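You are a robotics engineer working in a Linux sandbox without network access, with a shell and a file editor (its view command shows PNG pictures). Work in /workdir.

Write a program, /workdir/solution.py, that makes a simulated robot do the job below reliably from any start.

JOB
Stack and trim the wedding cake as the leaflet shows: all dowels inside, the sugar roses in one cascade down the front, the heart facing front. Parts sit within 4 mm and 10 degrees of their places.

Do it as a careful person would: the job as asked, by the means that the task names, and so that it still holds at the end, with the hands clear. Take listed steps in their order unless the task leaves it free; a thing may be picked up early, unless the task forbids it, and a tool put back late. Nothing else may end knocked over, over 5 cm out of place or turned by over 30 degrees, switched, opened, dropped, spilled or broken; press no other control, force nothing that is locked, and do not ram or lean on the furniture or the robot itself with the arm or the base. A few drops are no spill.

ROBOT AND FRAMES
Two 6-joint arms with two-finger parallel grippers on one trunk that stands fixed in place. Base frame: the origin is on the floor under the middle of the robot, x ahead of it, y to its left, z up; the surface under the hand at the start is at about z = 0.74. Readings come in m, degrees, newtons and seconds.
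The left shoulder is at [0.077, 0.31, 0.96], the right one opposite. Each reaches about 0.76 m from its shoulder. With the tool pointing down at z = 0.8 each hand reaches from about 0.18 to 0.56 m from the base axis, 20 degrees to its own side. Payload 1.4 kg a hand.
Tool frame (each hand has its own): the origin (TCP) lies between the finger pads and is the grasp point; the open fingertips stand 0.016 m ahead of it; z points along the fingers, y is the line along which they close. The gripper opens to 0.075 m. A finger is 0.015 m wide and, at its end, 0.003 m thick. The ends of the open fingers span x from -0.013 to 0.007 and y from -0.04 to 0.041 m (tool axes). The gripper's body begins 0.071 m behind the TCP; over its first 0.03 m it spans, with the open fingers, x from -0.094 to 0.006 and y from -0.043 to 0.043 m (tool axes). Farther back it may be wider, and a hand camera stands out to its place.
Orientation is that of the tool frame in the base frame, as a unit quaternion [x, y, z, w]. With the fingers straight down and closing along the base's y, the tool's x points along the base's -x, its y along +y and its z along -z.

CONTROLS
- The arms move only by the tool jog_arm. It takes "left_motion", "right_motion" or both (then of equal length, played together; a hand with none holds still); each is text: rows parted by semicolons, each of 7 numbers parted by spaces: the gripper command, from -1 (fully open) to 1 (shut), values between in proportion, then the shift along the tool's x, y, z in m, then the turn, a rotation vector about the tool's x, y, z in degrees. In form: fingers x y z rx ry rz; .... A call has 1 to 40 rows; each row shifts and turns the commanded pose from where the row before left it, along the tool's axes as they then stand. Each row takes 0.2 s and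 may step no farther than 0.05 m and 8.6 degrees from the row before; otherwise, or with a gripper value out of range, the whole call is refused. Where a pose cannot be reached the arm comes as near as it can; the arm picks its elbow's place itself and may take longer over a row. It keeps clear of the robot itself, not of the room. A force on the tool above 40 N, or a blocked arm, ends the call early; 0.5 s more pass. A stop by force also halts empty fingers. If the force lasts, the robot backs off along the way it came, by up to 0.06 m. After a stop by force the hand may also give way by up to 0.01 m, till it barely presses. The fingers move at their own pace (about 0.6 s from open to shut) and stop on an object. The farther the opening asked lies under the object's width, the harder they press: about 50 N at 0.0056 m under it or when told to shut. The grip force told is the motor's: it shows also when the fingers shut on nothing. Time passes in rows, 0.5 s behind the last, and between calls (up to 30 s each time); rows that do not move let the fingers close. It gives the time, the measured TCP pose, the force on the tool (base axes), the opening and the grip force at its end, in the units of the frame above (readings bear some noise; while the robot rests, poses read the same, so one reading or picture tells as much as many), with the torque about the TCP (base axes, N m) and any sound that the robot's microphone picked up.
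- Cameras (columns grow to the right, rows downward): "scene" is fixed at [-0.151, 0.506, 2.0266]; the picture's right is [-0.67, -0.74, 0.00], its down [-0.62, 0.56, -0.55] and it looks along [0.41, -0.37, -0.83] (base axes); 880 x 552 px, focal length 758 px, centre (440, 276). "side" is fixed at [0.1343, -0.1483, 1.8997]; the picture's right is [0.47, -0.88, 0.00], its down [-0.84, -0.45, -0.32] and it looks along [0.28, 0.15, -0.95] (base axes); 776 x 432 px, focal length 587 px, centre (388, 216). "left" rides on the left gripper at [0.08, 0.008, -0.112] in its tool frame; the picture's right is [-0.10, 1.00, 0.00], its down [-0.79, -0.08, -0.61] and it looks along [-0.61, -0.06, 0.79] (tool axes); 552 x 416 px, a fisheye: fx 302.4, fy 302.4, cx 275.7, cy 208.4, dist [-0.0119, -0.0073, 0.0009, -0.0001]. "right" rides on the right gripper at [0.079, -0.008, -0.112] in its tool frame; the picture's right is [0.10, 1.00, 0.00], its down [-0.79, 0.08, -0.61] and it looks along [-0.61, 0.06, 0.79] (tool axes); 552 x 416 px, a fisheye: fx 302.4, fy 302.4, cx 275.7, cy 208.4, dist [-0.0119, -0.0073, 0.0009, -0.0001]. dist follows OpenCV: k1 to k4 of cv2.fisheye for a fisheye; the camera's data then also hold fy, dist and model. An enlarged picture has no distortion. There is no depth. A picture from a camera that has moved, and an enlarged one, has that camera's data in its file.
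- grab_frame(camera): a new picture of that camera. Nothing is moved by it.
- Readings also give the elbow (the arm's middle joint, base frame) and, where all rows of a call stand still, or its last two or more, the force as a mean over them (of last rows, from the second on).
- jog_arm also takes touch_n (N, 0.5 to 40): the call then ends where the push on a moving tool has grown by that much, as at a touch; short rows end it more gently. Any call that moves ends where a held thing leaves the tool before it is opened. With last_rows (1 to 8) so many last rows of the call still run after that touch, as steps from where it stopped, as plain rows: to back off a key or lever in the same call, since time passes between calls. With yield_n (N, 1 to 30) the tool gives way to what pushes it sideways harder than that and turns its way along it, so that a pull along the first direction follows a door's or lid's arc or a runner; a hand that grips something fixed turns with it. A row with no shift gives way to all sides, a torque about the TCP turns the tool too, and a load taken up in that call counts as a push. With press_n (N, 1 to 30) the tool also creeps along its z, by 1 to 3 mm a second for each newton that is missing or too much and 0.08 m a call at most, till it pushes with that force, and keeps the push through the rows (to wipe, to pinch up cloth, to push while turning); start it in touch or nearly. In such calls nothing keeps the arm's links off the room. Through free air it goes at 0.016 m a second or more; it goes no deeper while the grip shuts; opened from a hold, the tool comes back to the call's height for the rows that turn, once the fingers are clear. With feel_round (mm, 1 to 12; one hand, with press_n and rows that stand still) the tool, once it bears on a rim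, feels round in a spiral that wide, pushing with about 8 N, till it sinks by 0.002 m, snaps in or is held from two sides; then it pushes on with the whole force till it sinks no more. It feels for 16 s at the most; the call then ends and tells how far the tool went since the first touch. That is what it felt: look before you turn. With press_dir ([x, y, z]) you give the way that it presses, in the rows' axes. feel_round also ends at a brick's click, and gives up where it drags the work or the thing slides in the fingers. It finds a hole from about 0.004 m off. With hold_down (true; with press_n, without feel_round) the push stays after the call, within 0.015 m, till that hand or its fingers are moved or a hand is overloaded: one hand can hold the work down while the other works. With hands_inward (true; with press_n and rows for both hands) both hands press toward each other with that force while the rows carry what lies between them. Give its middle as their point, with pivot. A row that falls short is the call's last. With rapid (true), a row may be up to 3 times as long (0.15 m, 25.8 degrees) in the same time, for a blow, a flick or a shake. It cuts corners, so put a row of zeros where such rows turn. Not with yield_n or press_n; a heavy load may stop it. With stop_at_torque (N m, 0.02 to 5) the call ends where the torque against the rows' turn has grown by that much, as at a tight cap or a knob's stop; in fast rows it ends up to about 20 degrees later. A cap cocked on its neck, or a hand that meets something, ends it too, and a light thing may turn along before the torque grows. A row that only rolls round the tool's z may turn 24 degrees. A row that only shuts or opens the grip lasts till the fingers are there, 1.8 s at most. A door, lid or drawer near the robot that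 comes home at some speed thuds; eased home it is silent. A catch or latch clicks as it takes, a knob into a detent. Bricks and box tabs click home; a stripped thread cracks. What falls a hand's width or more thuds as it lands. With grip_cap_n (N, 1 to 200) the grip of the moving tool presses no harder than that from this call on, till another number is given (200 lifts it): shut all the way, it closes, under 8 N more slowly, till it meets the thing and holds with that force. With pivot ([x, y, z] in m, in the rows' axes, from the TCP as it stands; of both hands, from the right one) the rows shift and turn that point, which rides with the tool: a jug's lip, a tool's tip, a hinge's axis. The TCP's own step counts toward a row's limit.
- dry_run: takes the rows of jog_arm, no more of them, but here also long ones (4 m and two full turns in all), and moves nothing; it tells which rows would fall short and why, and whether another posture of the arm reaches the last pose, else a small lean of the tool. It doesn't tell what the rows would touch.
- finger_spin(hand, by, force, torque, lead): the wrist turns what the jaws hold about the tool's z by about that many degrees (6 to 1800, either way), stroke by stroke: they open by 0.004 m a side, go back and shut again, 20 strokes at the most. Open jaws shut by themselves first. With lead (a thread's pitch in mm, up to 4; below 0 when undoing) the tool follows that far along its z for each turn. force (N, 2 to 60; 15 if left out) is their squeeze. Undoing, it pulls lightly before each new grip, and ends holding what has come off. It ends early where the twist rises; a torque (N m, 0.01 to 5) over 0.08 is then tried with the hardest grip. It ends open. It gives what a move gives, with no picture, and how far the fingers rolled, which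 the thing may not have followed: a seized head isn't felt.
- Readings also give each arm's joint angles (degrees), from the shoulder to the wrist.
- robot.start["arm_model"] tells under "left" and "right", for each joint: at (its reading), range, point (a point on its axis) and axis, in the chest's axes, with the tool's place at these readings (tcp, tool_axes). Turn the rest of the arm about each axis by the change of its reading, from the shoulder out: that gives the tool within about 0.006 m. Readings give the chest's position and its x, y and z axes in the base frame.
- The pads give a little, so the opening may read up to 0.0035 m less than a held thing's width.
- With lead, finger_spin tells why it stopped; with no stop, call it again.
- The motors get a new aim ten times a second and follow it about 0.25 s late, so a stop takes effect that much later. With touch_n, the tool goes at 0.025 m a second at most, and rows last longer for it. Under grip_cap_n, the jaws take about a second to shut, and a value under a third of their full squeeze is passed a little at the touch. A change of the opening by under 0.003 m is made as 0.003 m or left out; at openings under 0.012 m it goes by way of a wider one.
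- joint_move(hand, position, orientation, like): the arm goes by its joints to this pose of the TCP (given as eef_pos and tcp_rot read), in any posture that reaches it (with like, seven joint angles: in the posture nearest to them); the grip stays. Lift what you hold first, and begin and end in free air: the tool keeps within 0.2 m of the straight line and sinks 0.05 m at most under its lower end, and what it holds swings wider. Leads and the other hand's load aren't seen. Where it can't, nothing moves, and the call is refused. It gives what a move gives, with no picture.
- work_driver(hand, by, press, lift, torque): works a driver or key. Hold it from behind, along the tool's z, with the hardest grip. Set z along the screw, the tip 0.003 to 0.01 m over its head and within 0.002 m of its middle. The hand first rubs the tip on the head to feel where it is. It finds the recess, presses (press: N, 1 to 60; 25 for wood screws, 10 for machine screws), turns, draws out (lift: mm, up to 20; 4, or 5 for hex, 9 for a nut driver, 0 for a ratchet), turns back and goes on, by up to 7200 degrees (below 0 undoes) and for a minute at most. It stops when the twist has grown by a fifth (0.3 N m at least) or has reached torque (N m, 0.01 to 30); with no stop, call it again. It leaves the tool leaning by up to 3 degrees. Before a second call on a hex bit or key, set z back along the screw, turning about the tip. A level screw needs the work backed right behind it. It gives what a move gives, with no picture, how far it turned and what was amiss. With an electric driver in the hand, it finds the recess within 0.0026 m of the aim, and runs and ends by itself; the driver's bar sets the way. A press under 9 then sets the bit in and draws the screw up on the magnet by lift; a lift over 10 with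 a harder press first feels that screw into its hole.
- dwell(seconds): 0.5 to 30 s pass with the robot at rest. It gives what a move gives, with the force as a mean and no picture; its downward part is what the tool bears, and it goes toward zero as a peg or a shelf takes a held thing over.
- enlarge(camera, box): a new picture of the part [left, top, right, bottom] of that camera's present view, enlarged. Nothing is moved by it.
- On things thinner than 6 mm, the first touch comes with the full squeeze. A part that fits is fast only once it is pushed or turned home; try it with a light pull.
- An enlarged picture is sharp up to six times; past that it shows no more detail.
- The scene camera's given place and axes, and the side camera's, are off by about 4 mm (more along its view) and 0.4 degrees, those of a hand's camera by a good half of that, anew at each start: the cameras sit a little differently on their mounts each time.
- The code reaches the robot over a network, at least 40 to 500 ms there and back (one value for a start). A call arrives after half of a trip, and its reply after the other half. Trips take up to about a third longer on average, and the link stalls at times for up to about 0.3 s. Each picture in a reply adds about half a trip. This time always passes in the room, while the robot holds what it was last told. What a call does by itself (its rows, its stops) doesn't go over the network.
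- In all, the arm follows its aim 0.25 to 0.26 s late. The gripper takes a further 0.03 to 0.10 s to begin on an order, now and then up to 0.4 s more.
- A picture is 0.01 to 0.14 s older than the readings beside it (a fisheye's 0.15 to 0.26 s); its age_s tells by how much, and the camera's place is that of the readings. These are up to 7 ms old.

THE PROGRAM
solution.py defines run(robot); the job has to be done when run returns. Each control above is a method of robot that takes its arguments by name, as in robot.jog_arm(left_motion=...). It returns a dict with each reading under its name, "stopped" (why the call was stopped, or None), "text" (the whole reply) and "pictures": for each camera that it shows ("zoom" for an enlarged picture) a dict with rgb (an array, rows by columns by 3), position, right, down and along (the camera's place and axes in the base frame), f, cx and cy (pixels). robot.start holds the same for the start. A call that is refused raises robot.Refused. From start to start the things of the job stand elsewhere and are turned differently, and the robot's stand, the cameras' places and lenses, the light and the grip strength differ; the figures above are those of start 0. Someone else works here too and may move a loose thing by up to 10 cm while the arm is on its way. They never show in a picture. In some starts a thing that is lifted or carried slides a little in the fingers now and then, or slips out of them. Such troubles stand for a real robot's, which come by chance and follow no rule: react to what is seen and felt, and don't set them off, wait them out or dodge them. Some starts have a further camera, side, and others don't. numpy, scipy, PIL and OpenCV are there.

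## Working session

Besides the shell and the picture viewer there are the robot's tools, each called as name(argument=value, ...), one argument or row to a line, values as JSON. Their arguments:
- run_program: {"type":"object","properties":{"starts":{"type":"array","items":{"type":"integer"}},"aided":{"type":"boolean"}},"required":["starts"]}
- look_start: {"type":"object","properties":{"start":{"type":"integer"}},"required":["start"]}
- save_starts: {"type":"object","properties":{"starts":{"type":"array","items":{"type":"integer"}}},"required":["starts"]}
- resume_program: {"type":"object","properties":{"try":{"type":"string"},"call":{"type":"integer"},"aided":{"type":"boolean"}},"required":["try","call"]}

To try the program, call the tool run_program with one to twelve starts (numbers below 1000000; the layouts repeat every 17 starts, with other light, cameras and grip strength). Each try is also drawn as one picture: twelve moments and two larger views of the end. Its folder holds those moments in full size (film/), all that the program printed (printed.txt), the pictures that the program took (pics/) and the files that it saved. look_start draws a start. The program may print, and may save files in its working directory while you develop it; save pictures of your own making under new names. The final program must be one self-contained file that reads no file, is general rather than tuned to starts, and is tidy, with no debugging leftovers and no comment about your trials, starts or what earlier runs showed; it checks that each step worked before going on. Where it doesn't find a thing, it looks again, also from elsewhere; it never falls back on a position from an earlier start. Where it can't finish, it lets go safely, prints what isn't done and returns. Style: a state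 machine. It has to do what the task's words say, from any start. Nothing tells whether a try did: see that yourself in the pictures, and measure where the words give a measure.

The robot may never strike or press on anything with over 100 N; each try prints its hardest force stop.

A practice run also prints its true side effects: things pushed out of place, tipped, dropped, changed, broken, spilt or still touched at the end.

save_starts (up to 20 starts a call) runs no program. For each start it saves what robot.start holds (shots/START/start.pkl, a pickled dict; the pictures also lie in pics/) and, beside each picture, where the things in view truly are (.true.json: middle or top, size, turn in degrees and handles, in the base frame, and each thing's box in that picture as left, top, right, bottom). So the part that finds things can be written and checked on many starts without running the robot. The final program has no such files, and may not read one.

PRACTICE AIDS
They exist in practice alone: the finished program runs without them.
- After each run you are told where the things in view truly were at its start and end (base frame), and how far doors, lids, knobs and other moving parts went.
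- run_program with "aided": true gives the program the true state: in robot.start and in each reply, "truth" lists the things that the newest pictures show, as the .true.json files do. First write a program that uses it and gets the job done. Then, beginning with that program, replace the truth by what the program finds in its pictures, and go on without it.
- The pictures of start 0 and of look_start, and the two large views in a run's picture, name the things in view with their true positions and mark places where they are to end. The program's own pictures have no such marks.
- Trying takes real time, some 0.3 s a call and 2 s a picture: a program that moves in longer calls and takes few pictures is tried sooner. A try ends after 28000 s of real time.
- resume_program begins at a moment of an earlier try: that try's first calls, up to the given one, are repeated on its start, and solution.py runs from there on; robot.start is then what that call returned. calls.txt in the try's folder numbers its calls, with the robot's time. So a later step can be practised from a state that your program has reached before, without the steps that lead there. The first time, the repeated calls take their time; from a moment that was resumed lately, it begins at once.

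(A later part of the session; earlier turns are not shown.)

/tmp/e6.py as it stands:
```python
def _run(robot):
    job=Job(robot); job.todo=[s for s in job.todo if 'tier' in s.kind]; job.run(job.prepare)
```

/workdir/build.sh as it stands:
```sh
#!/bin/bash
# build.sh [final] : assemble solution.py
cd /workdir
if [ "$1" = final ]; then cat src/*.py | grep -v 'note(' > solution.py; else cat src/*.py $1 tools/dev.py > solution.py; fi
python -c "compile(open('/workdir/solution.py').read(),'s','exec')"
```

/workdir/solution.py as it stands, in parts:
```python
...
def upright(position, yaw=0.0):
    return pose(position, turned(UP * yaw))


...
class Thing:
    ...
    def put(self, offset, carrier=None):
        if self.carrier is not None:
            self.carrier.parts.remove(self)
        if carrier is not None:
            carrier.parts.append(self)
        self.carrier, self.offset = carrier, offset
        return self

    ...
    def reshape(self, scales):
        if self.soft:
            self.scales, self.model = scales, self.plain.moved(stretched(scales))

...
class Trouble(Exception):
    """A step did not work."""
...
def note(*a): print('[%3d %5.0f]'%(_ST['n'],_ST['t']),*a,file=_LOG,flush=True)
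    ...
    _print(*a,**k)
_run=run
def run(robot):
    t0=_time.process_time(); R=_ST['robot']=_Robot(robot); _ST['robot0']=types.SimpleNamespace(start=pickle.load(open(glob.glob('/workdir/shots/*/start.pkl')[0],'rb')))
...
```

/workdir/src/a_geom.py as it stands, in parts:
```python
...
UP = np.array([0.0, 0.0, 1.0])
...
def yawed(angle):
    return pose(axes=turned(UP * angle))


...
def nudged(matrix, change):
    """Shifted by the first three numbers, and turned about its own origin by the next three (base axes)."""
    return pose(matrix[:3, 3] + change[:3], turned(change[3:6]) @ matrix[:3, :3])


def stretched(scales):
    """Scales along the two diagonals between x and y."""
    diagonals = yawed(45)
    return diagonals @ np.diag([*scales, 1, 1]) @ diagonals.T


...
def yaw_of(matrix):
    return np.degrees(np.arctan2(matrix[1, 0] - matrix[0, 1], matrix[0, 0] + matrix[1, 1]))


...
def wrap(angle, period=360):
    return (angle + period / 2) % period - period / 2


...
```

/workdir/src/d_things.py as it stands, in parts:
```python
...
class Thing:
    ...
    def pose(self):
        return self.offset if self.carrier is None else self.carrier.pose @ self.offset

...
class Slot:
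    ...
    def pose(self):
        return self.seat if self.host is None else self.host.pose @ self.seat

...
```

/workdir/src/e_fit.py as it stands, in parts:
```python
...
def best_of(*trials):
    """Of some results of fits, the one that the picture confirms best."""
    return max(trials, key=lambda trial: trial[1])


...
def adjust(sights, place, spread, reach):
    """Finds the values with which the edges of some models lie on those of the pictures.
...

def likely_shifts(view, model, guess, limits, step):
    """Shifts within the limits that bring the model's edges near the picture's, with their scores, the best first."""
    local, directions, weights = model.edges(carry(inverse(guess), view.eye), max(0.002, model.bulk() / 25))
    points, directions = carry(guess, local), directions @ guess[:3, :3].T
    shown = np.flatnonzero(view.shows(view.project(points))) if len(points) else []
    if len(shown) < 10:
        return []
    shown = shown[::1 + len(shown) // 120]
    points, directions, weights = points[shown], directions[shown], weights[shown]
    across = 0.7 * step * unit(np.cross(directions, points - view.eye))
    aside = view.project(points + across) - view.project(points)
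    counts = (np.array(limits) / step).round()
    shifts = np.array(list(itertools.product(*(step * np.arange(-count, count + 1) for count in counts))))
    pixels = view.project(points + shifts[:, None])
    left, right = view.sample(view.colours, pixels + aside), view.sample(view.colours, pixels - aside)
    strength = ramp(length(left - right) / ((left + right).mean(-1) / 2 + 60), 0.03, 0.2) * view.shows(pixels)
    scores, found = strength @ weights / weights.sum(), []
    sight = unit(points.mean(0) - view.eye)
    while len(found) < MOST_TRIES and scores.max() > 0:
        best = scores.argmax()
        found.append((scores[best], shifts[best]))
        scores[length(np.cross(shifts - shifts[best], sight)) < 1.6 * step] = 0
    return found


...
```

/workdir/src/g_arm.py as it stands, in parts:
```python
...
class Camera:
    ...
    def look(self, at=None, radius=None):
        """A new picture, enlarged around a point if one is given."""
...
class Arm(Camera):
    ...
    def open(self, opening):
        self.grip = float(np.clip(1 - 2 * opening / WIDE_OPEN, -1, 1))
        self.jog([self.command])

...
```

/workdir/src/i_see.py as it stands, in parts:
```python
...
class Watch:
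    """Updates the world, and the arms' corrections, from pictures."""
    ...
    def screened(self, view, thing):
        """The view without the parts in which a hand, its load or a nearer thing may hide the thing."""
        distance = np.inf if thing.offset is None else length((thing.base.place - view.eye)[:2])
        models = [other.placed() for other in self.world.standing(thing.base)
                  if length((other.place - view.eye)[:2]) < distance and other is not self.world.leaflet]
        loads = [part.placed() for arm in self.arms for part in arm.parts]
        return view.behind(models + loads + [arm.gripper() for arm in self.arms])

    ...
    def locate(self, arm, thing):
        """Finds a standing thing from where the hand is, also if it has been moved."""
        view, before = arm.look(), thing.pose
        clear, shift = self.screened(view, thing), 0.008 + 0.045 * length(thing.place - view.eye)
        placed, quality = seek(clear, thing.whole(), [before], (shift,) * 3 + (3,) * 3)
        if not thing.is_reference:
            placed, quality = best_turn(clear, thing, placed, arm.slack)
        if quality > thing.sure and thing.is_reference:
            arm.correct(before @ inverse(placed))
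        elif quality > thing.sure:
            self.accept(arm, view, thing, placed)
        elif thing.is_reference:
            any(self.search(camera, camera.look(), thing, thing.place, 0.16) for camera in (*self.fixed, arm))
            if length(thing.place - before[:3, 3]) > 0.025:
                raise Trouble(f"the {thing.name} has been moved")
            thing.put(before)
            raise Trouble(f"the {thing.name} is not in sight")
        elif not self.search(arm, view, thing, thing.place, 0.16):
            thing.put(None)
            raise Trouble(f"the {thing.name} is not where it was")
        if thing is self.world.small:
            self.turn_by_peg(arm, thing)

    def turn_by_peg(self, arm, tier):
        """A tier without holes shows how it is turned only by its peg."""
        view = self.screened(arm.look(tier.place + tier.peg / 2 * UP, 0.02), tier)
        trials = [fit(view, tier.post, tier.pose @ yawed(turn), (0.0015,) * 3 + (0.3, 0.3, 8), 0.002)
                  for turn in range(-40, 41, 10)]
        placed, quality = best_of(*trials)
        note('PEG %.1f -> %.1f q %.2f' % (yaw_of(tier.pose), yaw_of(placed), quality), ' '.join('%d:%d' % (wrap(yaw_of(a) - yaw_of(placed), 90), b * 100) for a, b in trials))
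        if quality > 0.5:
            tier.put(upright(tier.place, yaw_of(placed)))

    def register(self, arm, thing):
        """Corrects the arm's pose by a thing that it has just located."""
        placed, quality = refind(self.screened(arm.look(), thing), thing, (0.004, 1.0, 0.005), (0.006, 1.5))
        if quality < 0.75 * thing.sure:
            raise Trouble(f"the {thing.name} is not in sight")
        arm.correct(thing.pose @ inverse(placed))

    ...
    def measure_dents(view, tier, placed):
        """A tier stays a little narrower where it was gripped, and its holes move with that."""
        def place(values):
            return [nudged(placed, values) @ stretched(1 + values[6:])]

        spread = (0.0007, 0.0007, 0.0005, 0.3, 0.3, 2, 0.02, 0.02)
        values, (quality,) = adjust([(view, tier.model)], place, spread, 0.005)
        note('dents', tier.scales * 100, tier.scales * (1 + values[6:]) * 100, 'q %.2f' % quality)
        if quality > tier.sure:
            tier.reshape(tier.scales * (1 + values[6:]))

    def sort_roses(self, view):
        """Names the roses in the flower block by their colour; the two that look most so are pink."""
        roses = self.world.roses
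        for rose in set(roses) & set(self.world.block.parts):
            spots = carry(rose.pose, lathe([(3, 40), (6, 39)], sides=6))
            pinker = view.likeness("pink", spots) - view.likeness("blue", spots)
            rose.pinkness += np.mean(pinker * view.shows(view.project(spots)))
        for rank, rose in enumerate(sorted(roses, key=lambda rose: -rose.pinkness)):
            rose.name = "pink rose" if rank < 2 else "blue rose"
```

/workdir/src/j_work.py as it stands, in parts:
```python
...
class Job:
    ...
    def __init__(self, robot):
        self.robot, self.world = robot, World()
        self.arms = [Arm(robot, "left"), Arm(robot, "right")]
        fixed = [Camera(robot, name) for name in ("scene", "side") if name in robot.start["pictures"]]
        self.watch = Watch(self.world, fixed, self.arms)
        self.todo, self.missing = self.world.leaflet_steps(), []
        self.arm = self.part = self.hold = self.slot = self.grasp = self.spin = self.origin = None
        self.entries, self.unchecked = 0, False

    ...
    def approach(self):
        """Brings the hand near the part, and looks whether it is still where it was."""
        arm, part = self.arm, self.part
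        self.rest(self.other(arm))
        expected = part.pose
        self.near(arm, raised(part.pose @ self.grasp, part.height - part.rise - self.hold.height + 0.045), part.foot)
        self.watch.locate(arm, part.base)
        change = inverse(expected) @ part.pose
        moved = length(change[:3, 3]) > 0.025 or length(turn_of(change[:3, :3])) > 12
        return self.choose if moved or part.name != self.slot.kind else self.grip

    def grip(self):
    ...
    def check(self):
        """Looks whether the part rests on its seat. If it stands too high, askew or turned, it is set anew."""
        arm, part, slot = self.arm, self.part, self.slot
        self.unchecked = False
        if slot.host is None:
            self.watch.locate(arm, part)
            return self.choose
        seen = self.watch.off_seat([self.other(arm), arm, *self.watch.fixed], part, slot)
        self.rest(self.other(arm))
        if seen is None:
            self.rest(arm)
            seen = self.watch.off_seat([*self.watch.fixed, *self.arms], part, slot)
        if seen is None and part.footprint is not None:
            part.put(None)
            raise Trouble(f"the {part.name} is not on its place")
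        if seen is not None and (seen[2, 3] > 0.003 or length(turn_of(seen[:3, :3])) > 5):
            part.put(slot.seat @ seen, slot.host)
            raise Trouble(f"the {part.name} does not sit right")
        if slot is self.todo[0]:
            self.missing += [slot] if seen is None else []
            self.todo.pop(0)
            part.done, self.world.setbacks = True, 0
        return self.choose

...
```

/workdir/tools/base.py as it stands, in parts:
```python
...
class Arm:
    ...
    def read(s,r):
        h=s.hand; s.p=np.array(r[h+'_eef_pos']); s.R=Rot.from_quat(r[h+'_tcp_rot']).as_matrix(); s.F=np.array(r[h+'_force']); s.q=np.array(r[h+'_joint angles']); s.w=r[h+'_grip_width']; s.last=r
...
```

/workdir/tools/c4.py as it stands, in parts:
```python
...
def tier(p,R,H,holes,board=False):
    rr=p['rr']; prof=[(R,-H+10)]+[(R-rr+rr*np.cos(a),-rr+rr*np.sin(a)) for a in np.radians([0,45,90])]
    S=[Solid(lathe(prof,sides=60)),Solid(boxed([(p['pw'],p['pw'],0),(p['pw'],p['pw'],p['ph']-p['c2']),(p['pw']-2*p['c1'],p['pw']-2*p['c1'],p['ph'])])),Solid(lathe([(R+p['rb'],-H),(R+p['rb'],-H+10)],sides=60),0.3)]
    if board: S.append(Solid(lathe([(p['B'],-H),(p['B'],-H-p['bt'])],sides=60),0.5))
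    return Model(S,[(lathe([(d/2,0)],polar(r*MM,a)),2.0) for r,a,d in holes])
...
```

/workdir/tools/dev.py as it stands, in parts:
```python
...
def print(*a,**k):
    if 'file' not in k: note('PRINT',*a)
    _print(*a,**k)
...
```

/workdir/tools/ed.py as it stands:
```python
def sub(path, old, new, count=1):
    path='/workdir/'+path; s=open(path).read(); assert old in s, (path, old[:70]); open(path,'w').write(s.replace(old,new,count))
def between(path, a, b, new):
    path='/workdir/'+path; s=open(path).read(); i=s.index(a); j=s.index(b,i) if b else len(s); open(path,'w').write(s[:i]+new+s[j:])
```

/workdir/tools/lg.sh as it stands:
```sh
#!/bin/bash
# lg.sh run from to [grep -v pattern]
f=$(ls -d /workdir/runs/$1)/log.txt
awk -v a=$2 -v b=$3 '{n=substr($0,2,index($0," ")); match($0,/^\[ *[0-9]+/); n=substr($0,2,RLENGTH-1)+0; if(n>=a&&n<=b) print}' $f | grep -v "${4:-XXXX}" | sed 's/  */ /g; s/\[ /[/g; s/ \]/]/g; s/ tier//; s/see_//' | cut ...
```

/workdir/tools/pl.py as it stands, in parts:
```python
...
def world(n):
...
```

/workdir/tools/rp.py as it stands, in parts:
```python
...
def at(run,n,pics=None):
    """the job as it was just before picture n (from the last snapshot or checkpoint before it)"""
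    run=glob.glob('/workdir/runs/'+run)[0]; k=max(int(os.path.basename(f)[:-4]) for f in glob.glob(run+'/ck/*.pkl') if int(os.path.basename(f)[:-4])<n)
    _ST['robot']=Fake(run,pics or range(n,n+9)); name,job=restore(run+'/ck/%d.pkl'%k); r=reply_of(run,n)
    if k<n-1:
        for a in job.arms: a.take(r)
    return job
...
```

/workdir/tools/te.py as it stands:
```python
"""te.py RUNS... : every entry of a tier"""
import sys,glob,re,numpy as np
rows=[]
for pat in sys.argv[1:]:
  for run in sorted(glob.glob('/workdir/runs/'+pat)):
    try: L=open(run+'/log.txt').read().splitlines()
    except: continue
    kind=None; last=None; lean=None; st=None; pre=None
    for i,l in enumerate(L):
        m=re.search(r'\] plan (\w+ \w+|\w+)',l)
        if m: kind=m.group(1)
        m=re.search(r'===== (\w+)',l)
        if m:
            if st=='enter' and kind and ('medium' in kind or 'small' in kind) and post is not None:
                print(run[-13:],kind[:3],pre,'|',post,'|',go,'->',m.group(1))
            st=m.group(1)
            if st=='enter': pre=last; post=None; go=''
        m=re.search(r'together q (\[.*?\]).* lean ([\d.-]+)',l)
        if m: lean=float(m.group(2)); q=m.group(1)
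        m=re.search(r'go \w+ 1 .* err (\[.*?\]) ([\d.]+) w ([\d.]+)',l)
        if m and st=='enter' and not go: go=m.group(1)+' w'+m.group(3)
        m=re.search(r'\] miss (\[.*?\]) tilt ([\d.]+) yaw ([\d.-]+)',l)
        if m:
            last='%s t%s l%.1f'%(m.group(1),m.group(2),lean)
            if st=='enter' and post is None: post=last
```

```bash
cd /workdir; W=165 tools/lg.sh 060_start1068 63 330 "search|  go |register|together|post" | head -120
```

```text
[63 0] ===== check
[64 0] heights [1.1 0.2 0.2 -0.1 0.6 0.5 0.1 -0.2 0.6] best 0.11 at 0.7 yaw -0.2 right
[64 0] jam q 0.96 tilt 18.2 [0.3 0.3 -5.5]
[65 109] go right 1 [270. -440. 1040.] [25. 15.] err [1.1 -0.7 0.8] 0.3 w 75.1
[65 109] PRINT In step 'check': the medium does not sit right.
[65 109] ===== recover
[66 110] ===== survey
[67 116] go left 6 [270. 440. 1040.] [-25. 15.] err [1.5 -1.1 -0.1] 0.2 w 75.1
[67 116] ===== choose
[67 116] plan medium True right 0.8 [43.2 39.4] 0
[67 116] ===== approach
[68 120] go right 1 [418.4 -114.2 1007.4] [43.2 39.4] err [-2.3 -1. 2.3] 0.1 w 75.1
[69 120] locate right large q 0.97 [-1. 0. -2.1] [0.1 0. 0.5] at [448. -48.6 850.] 0.2 corr [-1.6 -0.8 -2.] [0.4 1. -0.2]
[69 120] ===== grip
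[71 126] go right 1 [467.9 -64.7 977.4] [43.2 39.4] err [1.5 -0.9 -0.5] 0.3 w 34.4
[72 126] register right large q 0.97 [0.1 -0.2 0.3] [0.1 -0. -0.1]
[73 128] go right 1 [467.9 -64.7 959.4] [43.2 39.4] err [0.3 -0.3 -1.2] 0.3 w 34.4
[74 128] register right large q 0.96 [-0.4 -0. -0.] [0. 0.1 0.2]
[74 128] grasp miss [-3.7 1.3 -4.4]
[75 131] go right 1 [467.9 -64.7 952.4] [43.2 39.4] err [-1.6 -0. -1.8] 0.6 w 34.4
[76 131] register right large q 0.96 [0.3 0.3 -0.2] [-0.1 -0.1 -0.1]
[76 131] grasp miss [2.5 0.3 0.5]
[77 133] go right 1 [467.9 -64.7 952.4] [43.2 39.4] err [0.1 0.5 -0.4] 0.3 w 34.4
[78 133] register right large q 0.95 [0.1 -0.6 0.3] [-0. 0. -0.1]
[78 133] grasp miss [-0. 0.6 1.2]
[79 136] close right w 16.9 8.6
[81 139] close right w 16.9 8.4
[83 142] close right w 16.9 8.9
[85 145] close right w 16.9 9.0
[87 148] close right w 16.9 8.4
[88 150] go right 1 [468.4 -63.3 982.] [43.3 39.6] err [-0.2 -3.6 -5.9] 1.4 w 16.2 F [-6. -1.7 -10.1]
[90 153] close right w 15.1 4.5
[92 156] close right w 15.1 4.5
[94 159] close right w 15.1 4.5
[96 162] close right w 15.1 4.3
[98 165] close right w 14.6 7.1
[100 168] close right w 14.2 5.9
[102 171] close right w 14.2 6.6
[104 175] close right w 13.9 9.5
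[105 176] close right w 13.7 7.5
[105 176] ===== carry
[106 179] go right 1 [434.9 -61.7 986.4] [45.3 40.2] err [-3.5 -1.5 -5.7] 1.9 w 13.3
[107 179] locate right large q 0.95 [1.4 1.4 1.7] [-0.1 0.6 0.1] at [448. -48.6 850.] 0.2 corr [-4.4 -1.7 -4.4] [0.7 0.5 -0.4]
[108 180] post [0.5 0.5 0.6 0.6] [-50. 45.]
[110 185] go left 1 [317.4 97.5 998.] [-50. 45.] err [2.8 0.1 5.5] 0.8 w 75.1
[111 185] locate left large q 0.91 [-1. 2.6 -4.9] [0.8 0.4 -0.1] at [448. -48.6 850.] 0.2 corr [-3.8 2.2 -0.3] [1.1 -0.3 4.6]
[113 185] SEEK [7.3 9.9 3.7 9.8] [9. 9.9 8.5 9.8]
[113 185] together q [90 98 84 97] sq [98.5 79.7] off [1.7 0.7 24.1] lean 36.2 H [-0.1 1.2 0.]
[113 185] miss [-17.5 -15.9 12.9] tilt 1.7 yaw -0.3
[114 190] go right 1 [449.7 -47.9 978.1] [45.2 36.2] err [-3.6 -0.6 -0.7] 0.4 w 13.3
[116 190] together q [86 98 95 98] sq [98.4 79.7] off [1.2 1.1 24.3] lean 36.9 H [-0.3 -0.4 0.1]
[116 190] miss [-4.4 -0.4 12.4] tilt 0.9 yaw -0.3
[116 190] ===== align
[117 193] go right 1 [450.5 -46.9 970.2] [45.4 36.1] err [-1.3 1.5 0.6] 0.3 w 13.3
[119 193] together q [96 95 96 98] sq [98.4 79.6] off [1.3 1.3 24.2] lean 37.0 H [-0.2 -0. 0.2]
[119 193] miss [-2.3 2. 4.4] tilt 1.2 yaw 0.0
[120 196] go right 1 [450.9 -46.6 970.1] [45.7 35.9] err [1.9 1.7 0.7] 0.5 w 13.3
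[122 196] together q [96 95 96 98] sq [98.4 79.5] off [1.3 1.4 24.1] lean 37.0 H [-0.1 0.1 0.]
[122 196] miss [2.4 1.7 4.5] tilt 0.8 yaw 0.3
[123 198] go right 1 [450.5 -46.7 970.1] [46. 36.2] err [0.6 -0.2 -3.6] 0.5 w 13.3
[125 198] together q [96 95 96 98] sq [98.3 79.4] off [1.4 1.5 24.1] lean 37.0 H [0. -0.1 0.1]
[125 198] miss [-0.2 -0.3 -0.] tilt 1.2 yaw 0.4
[125 198] ===== enter
[126 201] go right 1 [450.9 -46.2 962.] [46.2 35.9] err [0.8 -0. 1.5] 0.4 w 13.5 F [-1.5 -0.4 -2.1]
[128 201] SEEK [9.7 9.6 6.4 9.7] [9.7 9.6 7. 9.7]
[128 201] together q [96 95 64 96] sq [98.1 78.9] off [1.2 1.7 24.2] lean 38.2 H [-0.1 -0.3 -0.2]
[128 201] miss [-0.1 -0. -1.3] tilt 2.0 yaw 1.4
[128 201] ===== release
[131 209] go right 1 [463.8 -38.9 1034.2] [46.2 40.] err [2.7 1.4 3.7] 1.2 w 34.4
[131 209] ===== check
[132 209] heights [9.8 3.9 6. 3.8 3.2 3.3 1.8 0.9 3.2] best 0.98 at 0.1 yaw 1.4 left
[132 209] dents [98.1 96.4] [98.2 96.5] q 0.98
[133 214] go left 1 [270. 440. 1040.] [-25. 15.] err [2. 2.3 -0.3] 0.4 w 75.1
[133 214] ===== choose
[133 214] plan small False right 9.2 [-29.2 68.] 0
[133 214] ===== approach
[134 244] go right 6 [746.1 -307.6 865.] [-29.2 68.] err [3.8 -2.4 7.1] 1.4 w 34.4
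[136 244] PEG 9.7 -> 9.8 q 0.99 24:76 0:99 0:99 0:99 0:99 0:99 20:76 22:77 23:76
[136 244] locate right small q 0.76 [-0.9 0.3 0.1] [0. 0. -16.1] at [760.5 -308.3 796.] 9.8 corr [-3. -0.2 -4.] [0.7 1.1 -0.8]
[136 244] ===== grip
[138 250] go right 6 [760.5 -308.3 841.] [-29.2 68.] err [0.8 -1.4 4.6] 0.3 w 34.4
[139 250] register right small q 0.97 [-0.1 -0.2 -0.1] [0.1 0.4 -0.]
[140 252] go right 1 [760.5 -308.3 823.] [-29.2 68.] err [1. -0.3 -2.1] 0.3 w 34.4
[141 252] register right small q 0.93 [0.6 0.5 0.1] [0.2 0. -0.1]
[141 252] grasp miss [-4.7 -0.4 -1.2]
[142 255] go right 1 [760.5 -308.3 816.] [-29.2 68.] err [1. 0.6 -1.] 0.4 w 34.4
[143 255] register right small q 0.91 [-0.3 0.6 0.2] [-0.1 -0. -0.2]
[143 255] grasp miss [0.7 0.5 1.5]
[144 258] close right w 16.0 3.9
[146 261] close right w 14.4 3.3
[148 264] close right w 14.4 3.6
[150 267] close right w 14.2 4.4
[152 270] close right w 13.7 8.0
[153 271] close right w 13.3 6.4
[154 273] go right 1 [762.1 -308.1 826.2] [-29.4 67.6] err [-0.8 0.4 -9.5] 0.5 w 13.3 F [2.8 -0.5 -4.6]
[154 273] ===== set_down
[155 281] go right 6 [401.2 -419.6 834.2] [20.8 67.6] err [-3.8 1.5 -4.3] 1.3 w 13.3
[156 284] go right 1 [401.2 -419.6 815.2] [20.8 67.6] err [-2.4 1.1 -1.2] 0.6 w 13.3 F [-0.9 0.6 0.4]
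[156 284] ===== release
[159 290] go right 1 [404.5 -421.4 881.4] [21.2 69.1] err [-1.2 1. 0.9] 0.5 w 34.0
[159 290] ===== check
[161 290] PEG 59.0 -> 58.8 q 0.85 29:59 -29:39 -7:76 -7:76 -7:75 0:84 28:60 29:60 29:59
[161 290] locate right small q 0.60 [-0.1 -0.2 0.6] [-0.1 -0. -10.8] at [401.9 -421. 796.] 58.8 corr [-2.8 -1.6 -1.7] [-0. 1.4 0.3]
[161 290] ===== choose
[161 290] plan small True right 0.2 [13.8 36.] 90
[161 290] ===== approach
[162 296] go right 6 [361.9 -421. 865.] [13.8 36.] err [2.8 -0.2 0.6] 0.9 w 34.0
[164 296] PEG 60.5 -> 43.5 q 0.61 -1:59 -1:58 0:60 0:61 17:55 30:59 31:59 31:58 32:58
[164 296] locate right small q 0.59 [-0.3 -0.1 1.] [-0. 0. -24.9] at [403.1 -421.1 796.] 43.5 corr [-2.9 -1.7 0.7] [0.1 1.6 0.2]
[164 296] ===== choose
[164 296] plan small True right 0.2 [-1.5 36.] 90
[164 296] ===== approach
[165 300] go right 1 [363.1 -421.1 865.] [-1.5 36.] err [1.1 0. 0.7] 0.2 w 34.0
[167 300] PEG 60.1 -> 65.6 q 0.74 -39:50 -39:50 -13:50 0:74 0:74 0:73 0:73 19:14 -39:51
[167 300] locate right small q 0.52 [-0.2 0.3 0.5] [0.1 0. 15.6] at [404.1 -421.4 796.] 65.6 corr [-2.7 -1.7 -0.3] [0.1 1.3 0.2]
[167 300] ===== choose
[167 300] plan small True right 0.3 [20.6 36.] 90
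[167 300] ===== approach
[168 304] go right 1 [364.1 -421.4 865.] [20.6 36.] err [-2.3 2.4 -1.9] 0.5 w 34.0
[170 304] PEG 67.1 -> 47.3 q 0.65 -1:62 0:63 0:64 0:64 13:59 31:57 31:57 32:55 -25:31
```

```bash
cd /workdir; grep PEG runs/060_start1068/log.txt; python tools/ovm.py 4 460 060_start1068:136,161,164,167,170,173,163,166
```

```text
[136   244] PEG 9.7 -> 9.8 q 0.99 24:76 0:99 0:99 0:99 0:99 0:99 20:76 22:77 23:76
[161   290] PEG 59.0 -> 58.8 q 0.85 29:59 -29:39 -7:76 -7:76 -7:75 0:84 28:60 29:60 29:59
[164   296] PEG 60.5 -> 43.5 q 0.61 -1:59 -1:58 0:60 0:61 17:55 30:59 31:59 31:58 32:58
[167   300] PEG 60.1 -> 65.6 q 0.74 -39:50 -39:50 -13:50 0:74 0:74 0:73 0:73 19:14 -39:51
[170   304] PEG 67.1 -> 47.3 q 0.65 -1:62 0:63 0:64 0:64 13:59 31:57 31:57 32:55 -25:31
[173   308] PEG 55.7 -> 67.5 q 0.71 -36:53 -36:54 -35:52 -13:52 0:70 0:70 0:69 0:69 32:30
[176   312] PEG 68.5 -> 48.6 q 0.67 -1:65 0:65 0:65 0:67 12:61 32:55 33:55 33:54 -25:31
[179   316] PEG 56.3 -> 67.6 q 0.70 -35:54 -34:53 -34:53 -12:55 0:69 0:69 0:69 1:68 34:31
[182   321] PEG 70.4 -> 48.1 q 0.66 0:65 0:64 0:65 8:63 17:49 33:54 34:53 34:53 -22:32
[185   325] PEG 54.3 -> 67.6 q 0.71 -36:52 -35:53 -35:53 -14:53 0:70 0:70 0:71 0:70 33:31
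[188   329] PEG 66.5 -> 48.4 q 0.67 -1:64 0:65 0:66 0:66 8:64 33:54 33:53 33:53 34:53
[191   333] PEG 53.4 -> 67.4 q 0.70 -35:54 -35:54 -34:53 -18:48 0:69 0:70 0:69 0:69 23:12
[194   338] PEG 64.8 -> 47.5 q 0.66 0:63 0:64 0:65 0:65 9:65 34:53 35:53 35:52 35:52
[197   342] PEG 62.4 -> 67.3 q 0.70 -35:52 -35:53 -34:53 0:70 0:70 0:70 0:69 1:69 -35:52
[200   346] PEG 68.2 -> 48.5 q 0.67 -1:65 0:65 0:66 0:67 12:61 33:55 33:53 33:53 -23:32
[203   350] PEG 62.0 -> 67.2 q 0.71 -35:53 -34:54 -34:55 0:71 0:70 0:70 1:68 1:69 -35:52
[206   354] PEG 65.8 -> 56.9 q 0.66 -9:65 -9:64 -9:64 -8:66 0:66 25:55 25:54 25:54 26:53
```

View /workdir/my/m1.png

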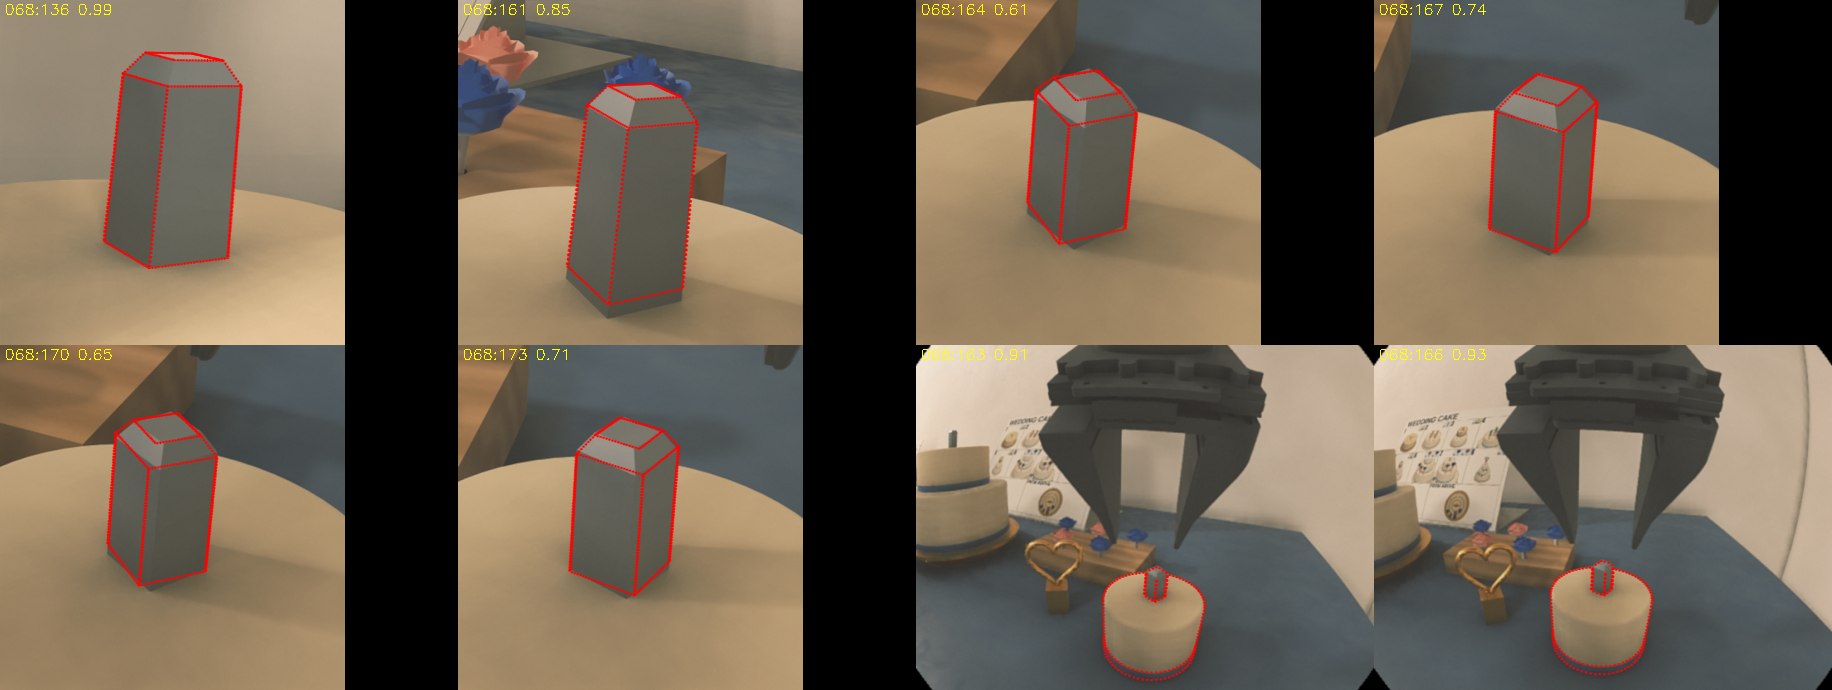

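```bash
cd /workdir; cat > /tmp/t2.py <<'EOF'
exec(open('/workdir/tools/rp.py').read())
def fit_soft(view,model,guess,spread,reach,give):
    def place(values): return [nudged(guess,values)@stretched(1+values[6:])]
    v,(q,)=adjust([(view,model)],place,(*spread,give,give),reach)
    return nudged(guess,v),q,1+v[6:]
run='060_start1068'
for n in (136,161,164,167,170,173,176,179,182,206):
    job=at(run,n-1); arm=job.arms[1]; t=job.world.small
    Watch.turn_by_peg=lambda *a:None
    job.watch.locate(arm,t)
    view=job.watch.screened(arm.look(t.place+t.peg/2*UP,0.02),t)
    for give in (0.04,):
        R=[fit_soft(view,t.post,t.pose@yawed(k),(0.0015,)*3+(0.3,0.3,8),0.002,give) for k in range(-40,41,10)]
        p,q,s=best_of(*R)
        print(n,'%.1f -> %.1f q %.2f'%(yaw_of(t.pose),yaw_of(p),q),s*100,(p[:3,3]-t.place)*1000,' '.join('%d:%d'%(wrap(yaw_of(a)-yaw_of(p),90),b*100) for a,b,_ in R))
EOF
python /tmp/t2.py
```

```text
136 9.7 -> 9.6 q 0.99 [100.4  99.5] [-0.3  0.2  0.1] 32:70 0:98 0:98 0:98 0:98 0:98 0:98 18:79 28:72
161 59.0 -> 59.2 q 0.99 [94.2 97.7] [-3.5 -1.5  1.5] 33:57 -29:40 -8:76 0:98 0:98 0:98 12:69 25:61 29:59
164 60.5 -> 58.5 q 0.90 [ 94.6 100.3] [-2.2 -0.5  2.3] -20:56 -15:60 0:89 0:89 0:89 0:89 0:89 19:56 23:53
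167 60.1 -> 58.9 q 0.91 [ 95.1 101.6] [-1.7  0.1  1.6] -33:50 -29:53 0:90 0:90 0:90 0:90 0:90 20:38 -37:48
170 67.1 -> 59.1 q 0.95 [ 94.5 101.2] [-2.3 -0.5  2.7] -14:61 -4:78 0:95 0:95 0:95 0:95 20:57 25:53 -38:31
173 55.7 -> 58.6 q 0.90 [ 94.8 100.8] [-1.9 -0.1  1.6] -31:52 -27:53 0:89 0:89 0:89 0:89 0:89 0:89 41:31
176 68.5 -> 59.1 q 0.99 [ 94.6 101.9] [-2.  -0.5  2.6] -11:66 -2:77 0:83 0:83 0:98 2:80 22:54 28:50 -35:32
179 56.3 -> 58.8 q 0.90 [ 94.9 101.3] [-1.9 -0.1  1.5] -30:52 -27:53 0:90 0:90 0:90 0:90 0:90 0:90 42:30
182 70.4 -> 59.0 q 0.97 [ 94.3 100.5] [-2.3 -0.6  2.7] -7:73 0:82 0:97 0:97 0:97 2:84 25:52 28:51 -32:31
206 65.8 -> 59.0 q 0.98 [94.2 99.7] [-2.4 -0.7  2.6] -14:61 -1:86 0:97 0:97 0:97 0:97 21:57 28:51 29:51
```

```bash
cd /workdir; python - <<'EOF'
import sys; sys.path.insert(0,'tools')
from ed import sub,between
sub('src/e_fit.py','''def likely_shifts(''','''def fit_soft(view, model, guess, spread, reach):
    """Like fit, with two more spreads for the model's width along its diagonals; these scales are returned too."""
    def place(values):
        return [nudged(guess, values) @ stretched(1 + values[6:])]

    values, qualities = adjust([(view, model)], place, spread, reach)
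    return nudged(guess, values), qualities[0], 1 + values[6:]


def likely_shifts(''')
between('src/i_see.py','    def turn_by_peg(','    def register(','''    def look_at_peg(self, arm, tier):
        """A tier without holes shows how it is turned only by its peg, which an earlier grip may have narrowed."""
        view = self.screened(arm.look(tier.place + tier.peg / 2 * UP, 0.02), tier)
        spread = (0.0015, 0.0015, 0.0015, 0.3, 0.3, 8, 0.04, 0.04)
        placed, quality, scales = best_of(*(fit_soft(view, tier.post, tier.pose @ yawed(turn), spread, 0.002)
                                            for turn in range(-40, 41, 10)))
        note('PEG %.1f -> %.1f q %.2f' % (yaw_of(tier.pose), yaw_of(placed), quality), tier.scales * 100, scales * 100)
        if quality > tier.sure:
            tier.put(upright(tier.place, yaw_of(placed))).reshape(np.minimum(scales, 1))

''')
sub('src/i_see.py','self.turn_by_peg(arm, thing)','self.look_at_peg(arm, thing)')
between('src/i_see.py','''        def place(values):
            return [nudged(placed, values) @ stretched(1 + values[6:])]''','    def sort_roses','''        spread = (0.0007, 0.0007, 0.0005, 0.3, 0.3, 2, 0.02, 0.02)
        _, quality, scales = fit_soft(view, tier.model, placed, spread, 0.005)
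        note('dents', tier.scales * 100, tier.scales * scales * 100, 'q %.2f' % quality)
        if quality > tier.sure:
            tier.reshape(tier.scales * scales)

''')
sub('src/j_work.py','''        return self.choose if moved or part.name != self.slot.kind else self.grip
''','''        if not moved and part.name == self.slot.kind:
            return self.grip
        self.tries += 1
        if self.tries % 4 == 0:
            raise Trouble(f"the {part.name} is seen elsewhere each time")
        return self.choose
''')
s=open('src/j_work.py').read().replace('self.entries','self.tries'); open('src/j_work.py','w').write(s)
sub('src/j_work.py','''        self.unchecked = False
        if slot.host is None:''','''        self.tries, self.unchecked = 0, False
        if slot.host is None:''')
EOF
grep -n "self.tries" src/j_work.py; ./build.sh; python tools/lint.py 2>&1 | tail; cat tools/lint.py | head -20
cat > tiers.sh <<'EOF'
#!/bin/bash
cd /workdir; ./build.sh; python - <<'E'
s=open('/workdir/solution.py').read()
open('/workdir/solution.py','w').write(s.replace('_run=run\n',open('/workdir/x/e6.py').read().replace('def run','def _run')))
E
EOF
chmod +x tiers.sh; ./tiers.sh
```

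```text
21:        self.tries, self.unchecked = 0, False
194:        self.tries += 1
195:        if self.tries % 4 == 0:
254:        self.tries = 0
274:        if part.soft and miss[2] < 0.0001 * (self.tries - 10) and length(miss[:2]) < 0.002 and tilt_of(part.pose) < 3:
278:        self.tries += 1
279:        if self.tries > 4:
306:        self.tries, self.unchecked = 0, False
long/trailing 1918 125 for _c in (View,Solid,Model,Thing,Slot,World,Camera,Arm,Watch,Job,Hold,Plan): _c.__module__='sol'; setattr(_M,_c.__name__,_c)
long/trailing 1933 140 for _n in 'survey choose approach grip set_down carry align enter seat release check press recover finish give_up put_back pick_up'.split():
long/trailing 1947 125             if k not in('carrier','offset','parts','name','pinkness','scales','done') or not hasattr(old,k): setattr(old,k,v)
long/trailing 1949 125         if t.__dict__.get('squash',1)!=1: t.scales=np.where(abs(polar(1,[45,135])@t.offset[1,:3])>0.7,t.squash,1); t.squash=1
long/trailing 1969 168     t0=_time.process_time(); R=_ST['robot']=_Robot(robot); _ST['robot0']=types.SimpleNamespace(start=pickle.load(open(glob.glob('/workdir/shots/*/star
long/trailing 1977 136         note('cpu %.0f'%(_time.process_time()-t0)); pickle.dump(_FITS,open('fits.pkl','wb')); pickle.dump(_MOVES,open('moves.pkl','wb'))
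unused in persistent_id {'s'}
unused in persistent_load {'i', 's'}
never read: ['n', 'persistent_id', 'persistent_load']
undefined: {'experiment'} 1978 lines
"""long lines, unused names in the final build"""
import ast,re,sys
s=open('/workdir/solution.py').read(); t=ast.parse(s)
for i,l in enumerate(s.split('\n'),1):
    if len(l)>120 or l!=l.rstrip(): print('long/trailing',i,len(l),l[:150])
for f in ast.walk(t):
    if isinstance(f,ast.FunctionDef):
        st={n.id for n in ast.walk(f) if isinstance(n,ast.Name) and isinstance(n.ctx,ast.Store)}|{a.arg for a in f.args.args}
        ld={n.id for n in ast.walk(f) if isinstance(n,ast.Name) and isinstance(n.ctx,ast.Load)}
        if st-ld-{'_','self'}: print('unused in',f.name,st-ld-{'_','self'})
names=[n.name for n in ast.walk(t) if isinstance(n,(ast.FunctionDef,ast.ClassDef))]+[x.id for n in t.body if isinstance(n,ast.Assign) for x in ast.walk(n.targets[0]) if isinstance(x,ast.Name)]
names+=[n.attr for n in ast.walk(t) if isinstance(n,ast.Attribute) and isinstance(n.ctx,ast.Store)]
loads={n.id for n in ast.walk(t) if isinstance(n,ast.Name) and isinstance(n.ctx,ast.Load)}|{n.attr for n in ast.walk(t) if isinstance(n,ast.Attribute) and isinstance(n.ctx,ast.Load)}
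print('never read:',sorted({n for n in names if n not in loads and not n.startswith('__')}))
import builtins
defined={n.id for n in ast.walk(t) if isinstance(n,ast.Name) and isinstance(n.ctx,ast.Store)}|{a.arg for n in ast.walk(t) if isinstance(n,ast.arguments) for a in n.args+[x for x in (n.vararg,n.kwarg) if x]+n.kwonlyargs}|set(names)|{(a.asname or a.name) for n in t.body if isinstance(n,(ast.Import,ast.ImportFrom)) for a in n.names}|set(dir(builtins))|{n.name for n in ast.walk(t) if isinstance(n,ast.ExceptHandler)}
print('undefined:',{n.id for n in ast.walk(t) if isinstance(n,ast.Name)}-defined, len(s.split('\n')),'lines')
```

```bash
cd /workdir; python tools/te.py '03*' '04[0-4]*' '059*' '060*' | sed 's/_start/:/' | python -c "
import sys,re
for l in sys.stdin:
    m=re.findall(r'\[(.*?)\]',l)
    try: z=float(m[1].split()[2])
    except: continue
    if -1.25<z<-0.3: print(l.strip()[:150])
"
```

```text
/031:102 med [-0.4  0.   3.8] t0.6 l37.2 | [ 0.6 -1.1 -0.8] t0.8 l38.5 | [ 1.1 -1.7  3.1] w13.9 -> release
/034:102 med [-0.3 -0.3  4.2] t0.3 l38.0 | [ 0.8 -3.4 -0.7] t0.3 l38.9 | [ 1.  -2.9  3. ] w13.8 -> align
/034:102 sma [-0.6 -0.2  3.1] t0.1 l32.3 | [-0.2  0.1 -0.7] t0.1 l32.7 | [-0.   0.   2.3] w13.8 -> release
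/034:104 sma [ 0.1 -0.5  3.4] t0.3 l32.2 | [ 0.  -0.2 -1.1] t0.2 l32.2 | [-0.3 -0.4  1.7] w14.2 -> release
/034:106 sma [-0.7 -0.1  3.1] t0.2 l31.8 | [-0.5  0.2 -1.2] t0.3 l31.8 | [-0.6  0.3  2.4] w13.9 -> release
/034:107 med [-0.   0.4  5.5] t1.2 l35.4 | [ 1.1 -0.9 -0.9] t1.2 l35.5 | [ 1.2 -1.1  3.4] w13.7 -> release
/034:107 sma [0.2 0.4 4.6] t0.5 l28.0 | [-0.2  0.2 -1.1] t0.7 l27.8 | [0.  0.2 2.6] w13.6 -> release
/036:104 sma [ 0.2 -0.4  4.6] t0.5 l31.6 | [-0.4  0.  -1.2] t0.3 l31.7 | [-0.7  0.   2.3] w13.4 -> release
/037:111 med [-0.7 -0.2  2.3] t0.6 l31.0 | [ 1.  -1.  -0.7] t1.1 l32.2 | [ 1.1 -1.6  2.5] w13.7 -> release
/039:115 med [-0.6  0.3  1.9] t0.2 l22.5 | [ 0.   0.3 -0.6] t0.2 l23.0 | [0.4 0.2 2.2] w13.4 -> release
/039:117 med [-0.5  0.3 -0.9] t0.5 l34.5 | [ 0.7 -0.5 -1.2] t0.8 l35.3 | [ 1.4 -0.3  0.8] w13.6 -> release
/041:115 sma [0.8 0.2 4.5] t1.0 l31.6 | [ 0.1 -0.3 -1.1] t1.9 l33.3 | [0.5 0.6 3.5] w13.3 -> align
/041:115 sma [0.6 0.1 1.7] t1.2 l31.9 | [ 0.3 -0.5 -1.2] t1.8 l32.9 | [0.7 0.3 3.6] w13.3 -> align
/041:115 sma [-0.5  0.7  4.4] t0.1 l32.9 | [ 0.4  0.4 -1.1] t0.5 l33.9 | [0.4 0.5 3.6] w13.3 -> align
/041:115 sma [-0.2 -0.3  3.9] t0.2 l34.1 | [ 0.2  0.4 -1.2] t0.0 l34.5 | [0.4 0.4 2.3] w13.3 -> align
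/041:115 sma [0.1 0.4 5.4] t0.5 l35.9 | [-0.2  0.5 -1.2] t0.9 l37.2 | [-0.1  0.7  2.5] w13.3 -> release
/041:116 sma [-0.   0.3  3.6] t0.4 l51.6 | [-0.2 -0.  -0.9] t2.1 l54.6 | [1.9 1.8 1.9] w14.2 -> align
/041:117 med [ 0.1 -0.1  3.3] t0.6 l34.0 | [ 0.8 -0.6 -0.7] t0.5 l34.0 | [ 0.7 -0.3  4. ] w14.0 -> align
/044:220 sma [-0.5 -0.  -0.8] t0.2 l40.3 | [-0.2  0.  -1.2] t0.5 l40.8 | [-0.2  0.4  2.6] w13.6 -> release
059:1068 sma [0.7 0.2 0.9] t0.2 l34.0 | [ 0.9  0.1 -0.8] t0.3 l34.4 | [0.5 0.5 2.9] w13.3 -> align
059:1068 sma [0.3 0.1 0.2] t0.4 l34.4 | [-0.7 -0.4 -0.6] t0.6 l35.0 | [-1.  -0.1  4.3] w13.3 -> align
059:1068 sma [ 0.1 -0.7  3.5] t0.5 l37.0 | [ 0.6  0.2 -0.7] t0.7 l38.1 | [0.6 1.  3.1] w13.1 -> align
059:1068 sma [-0.5  0.   3.6] t0.7 l39.1 | [ 0.7  0.2 -0.7] t1.2 l40.2 | [0.7 0.7 1.4] w13.0 -> recover
```

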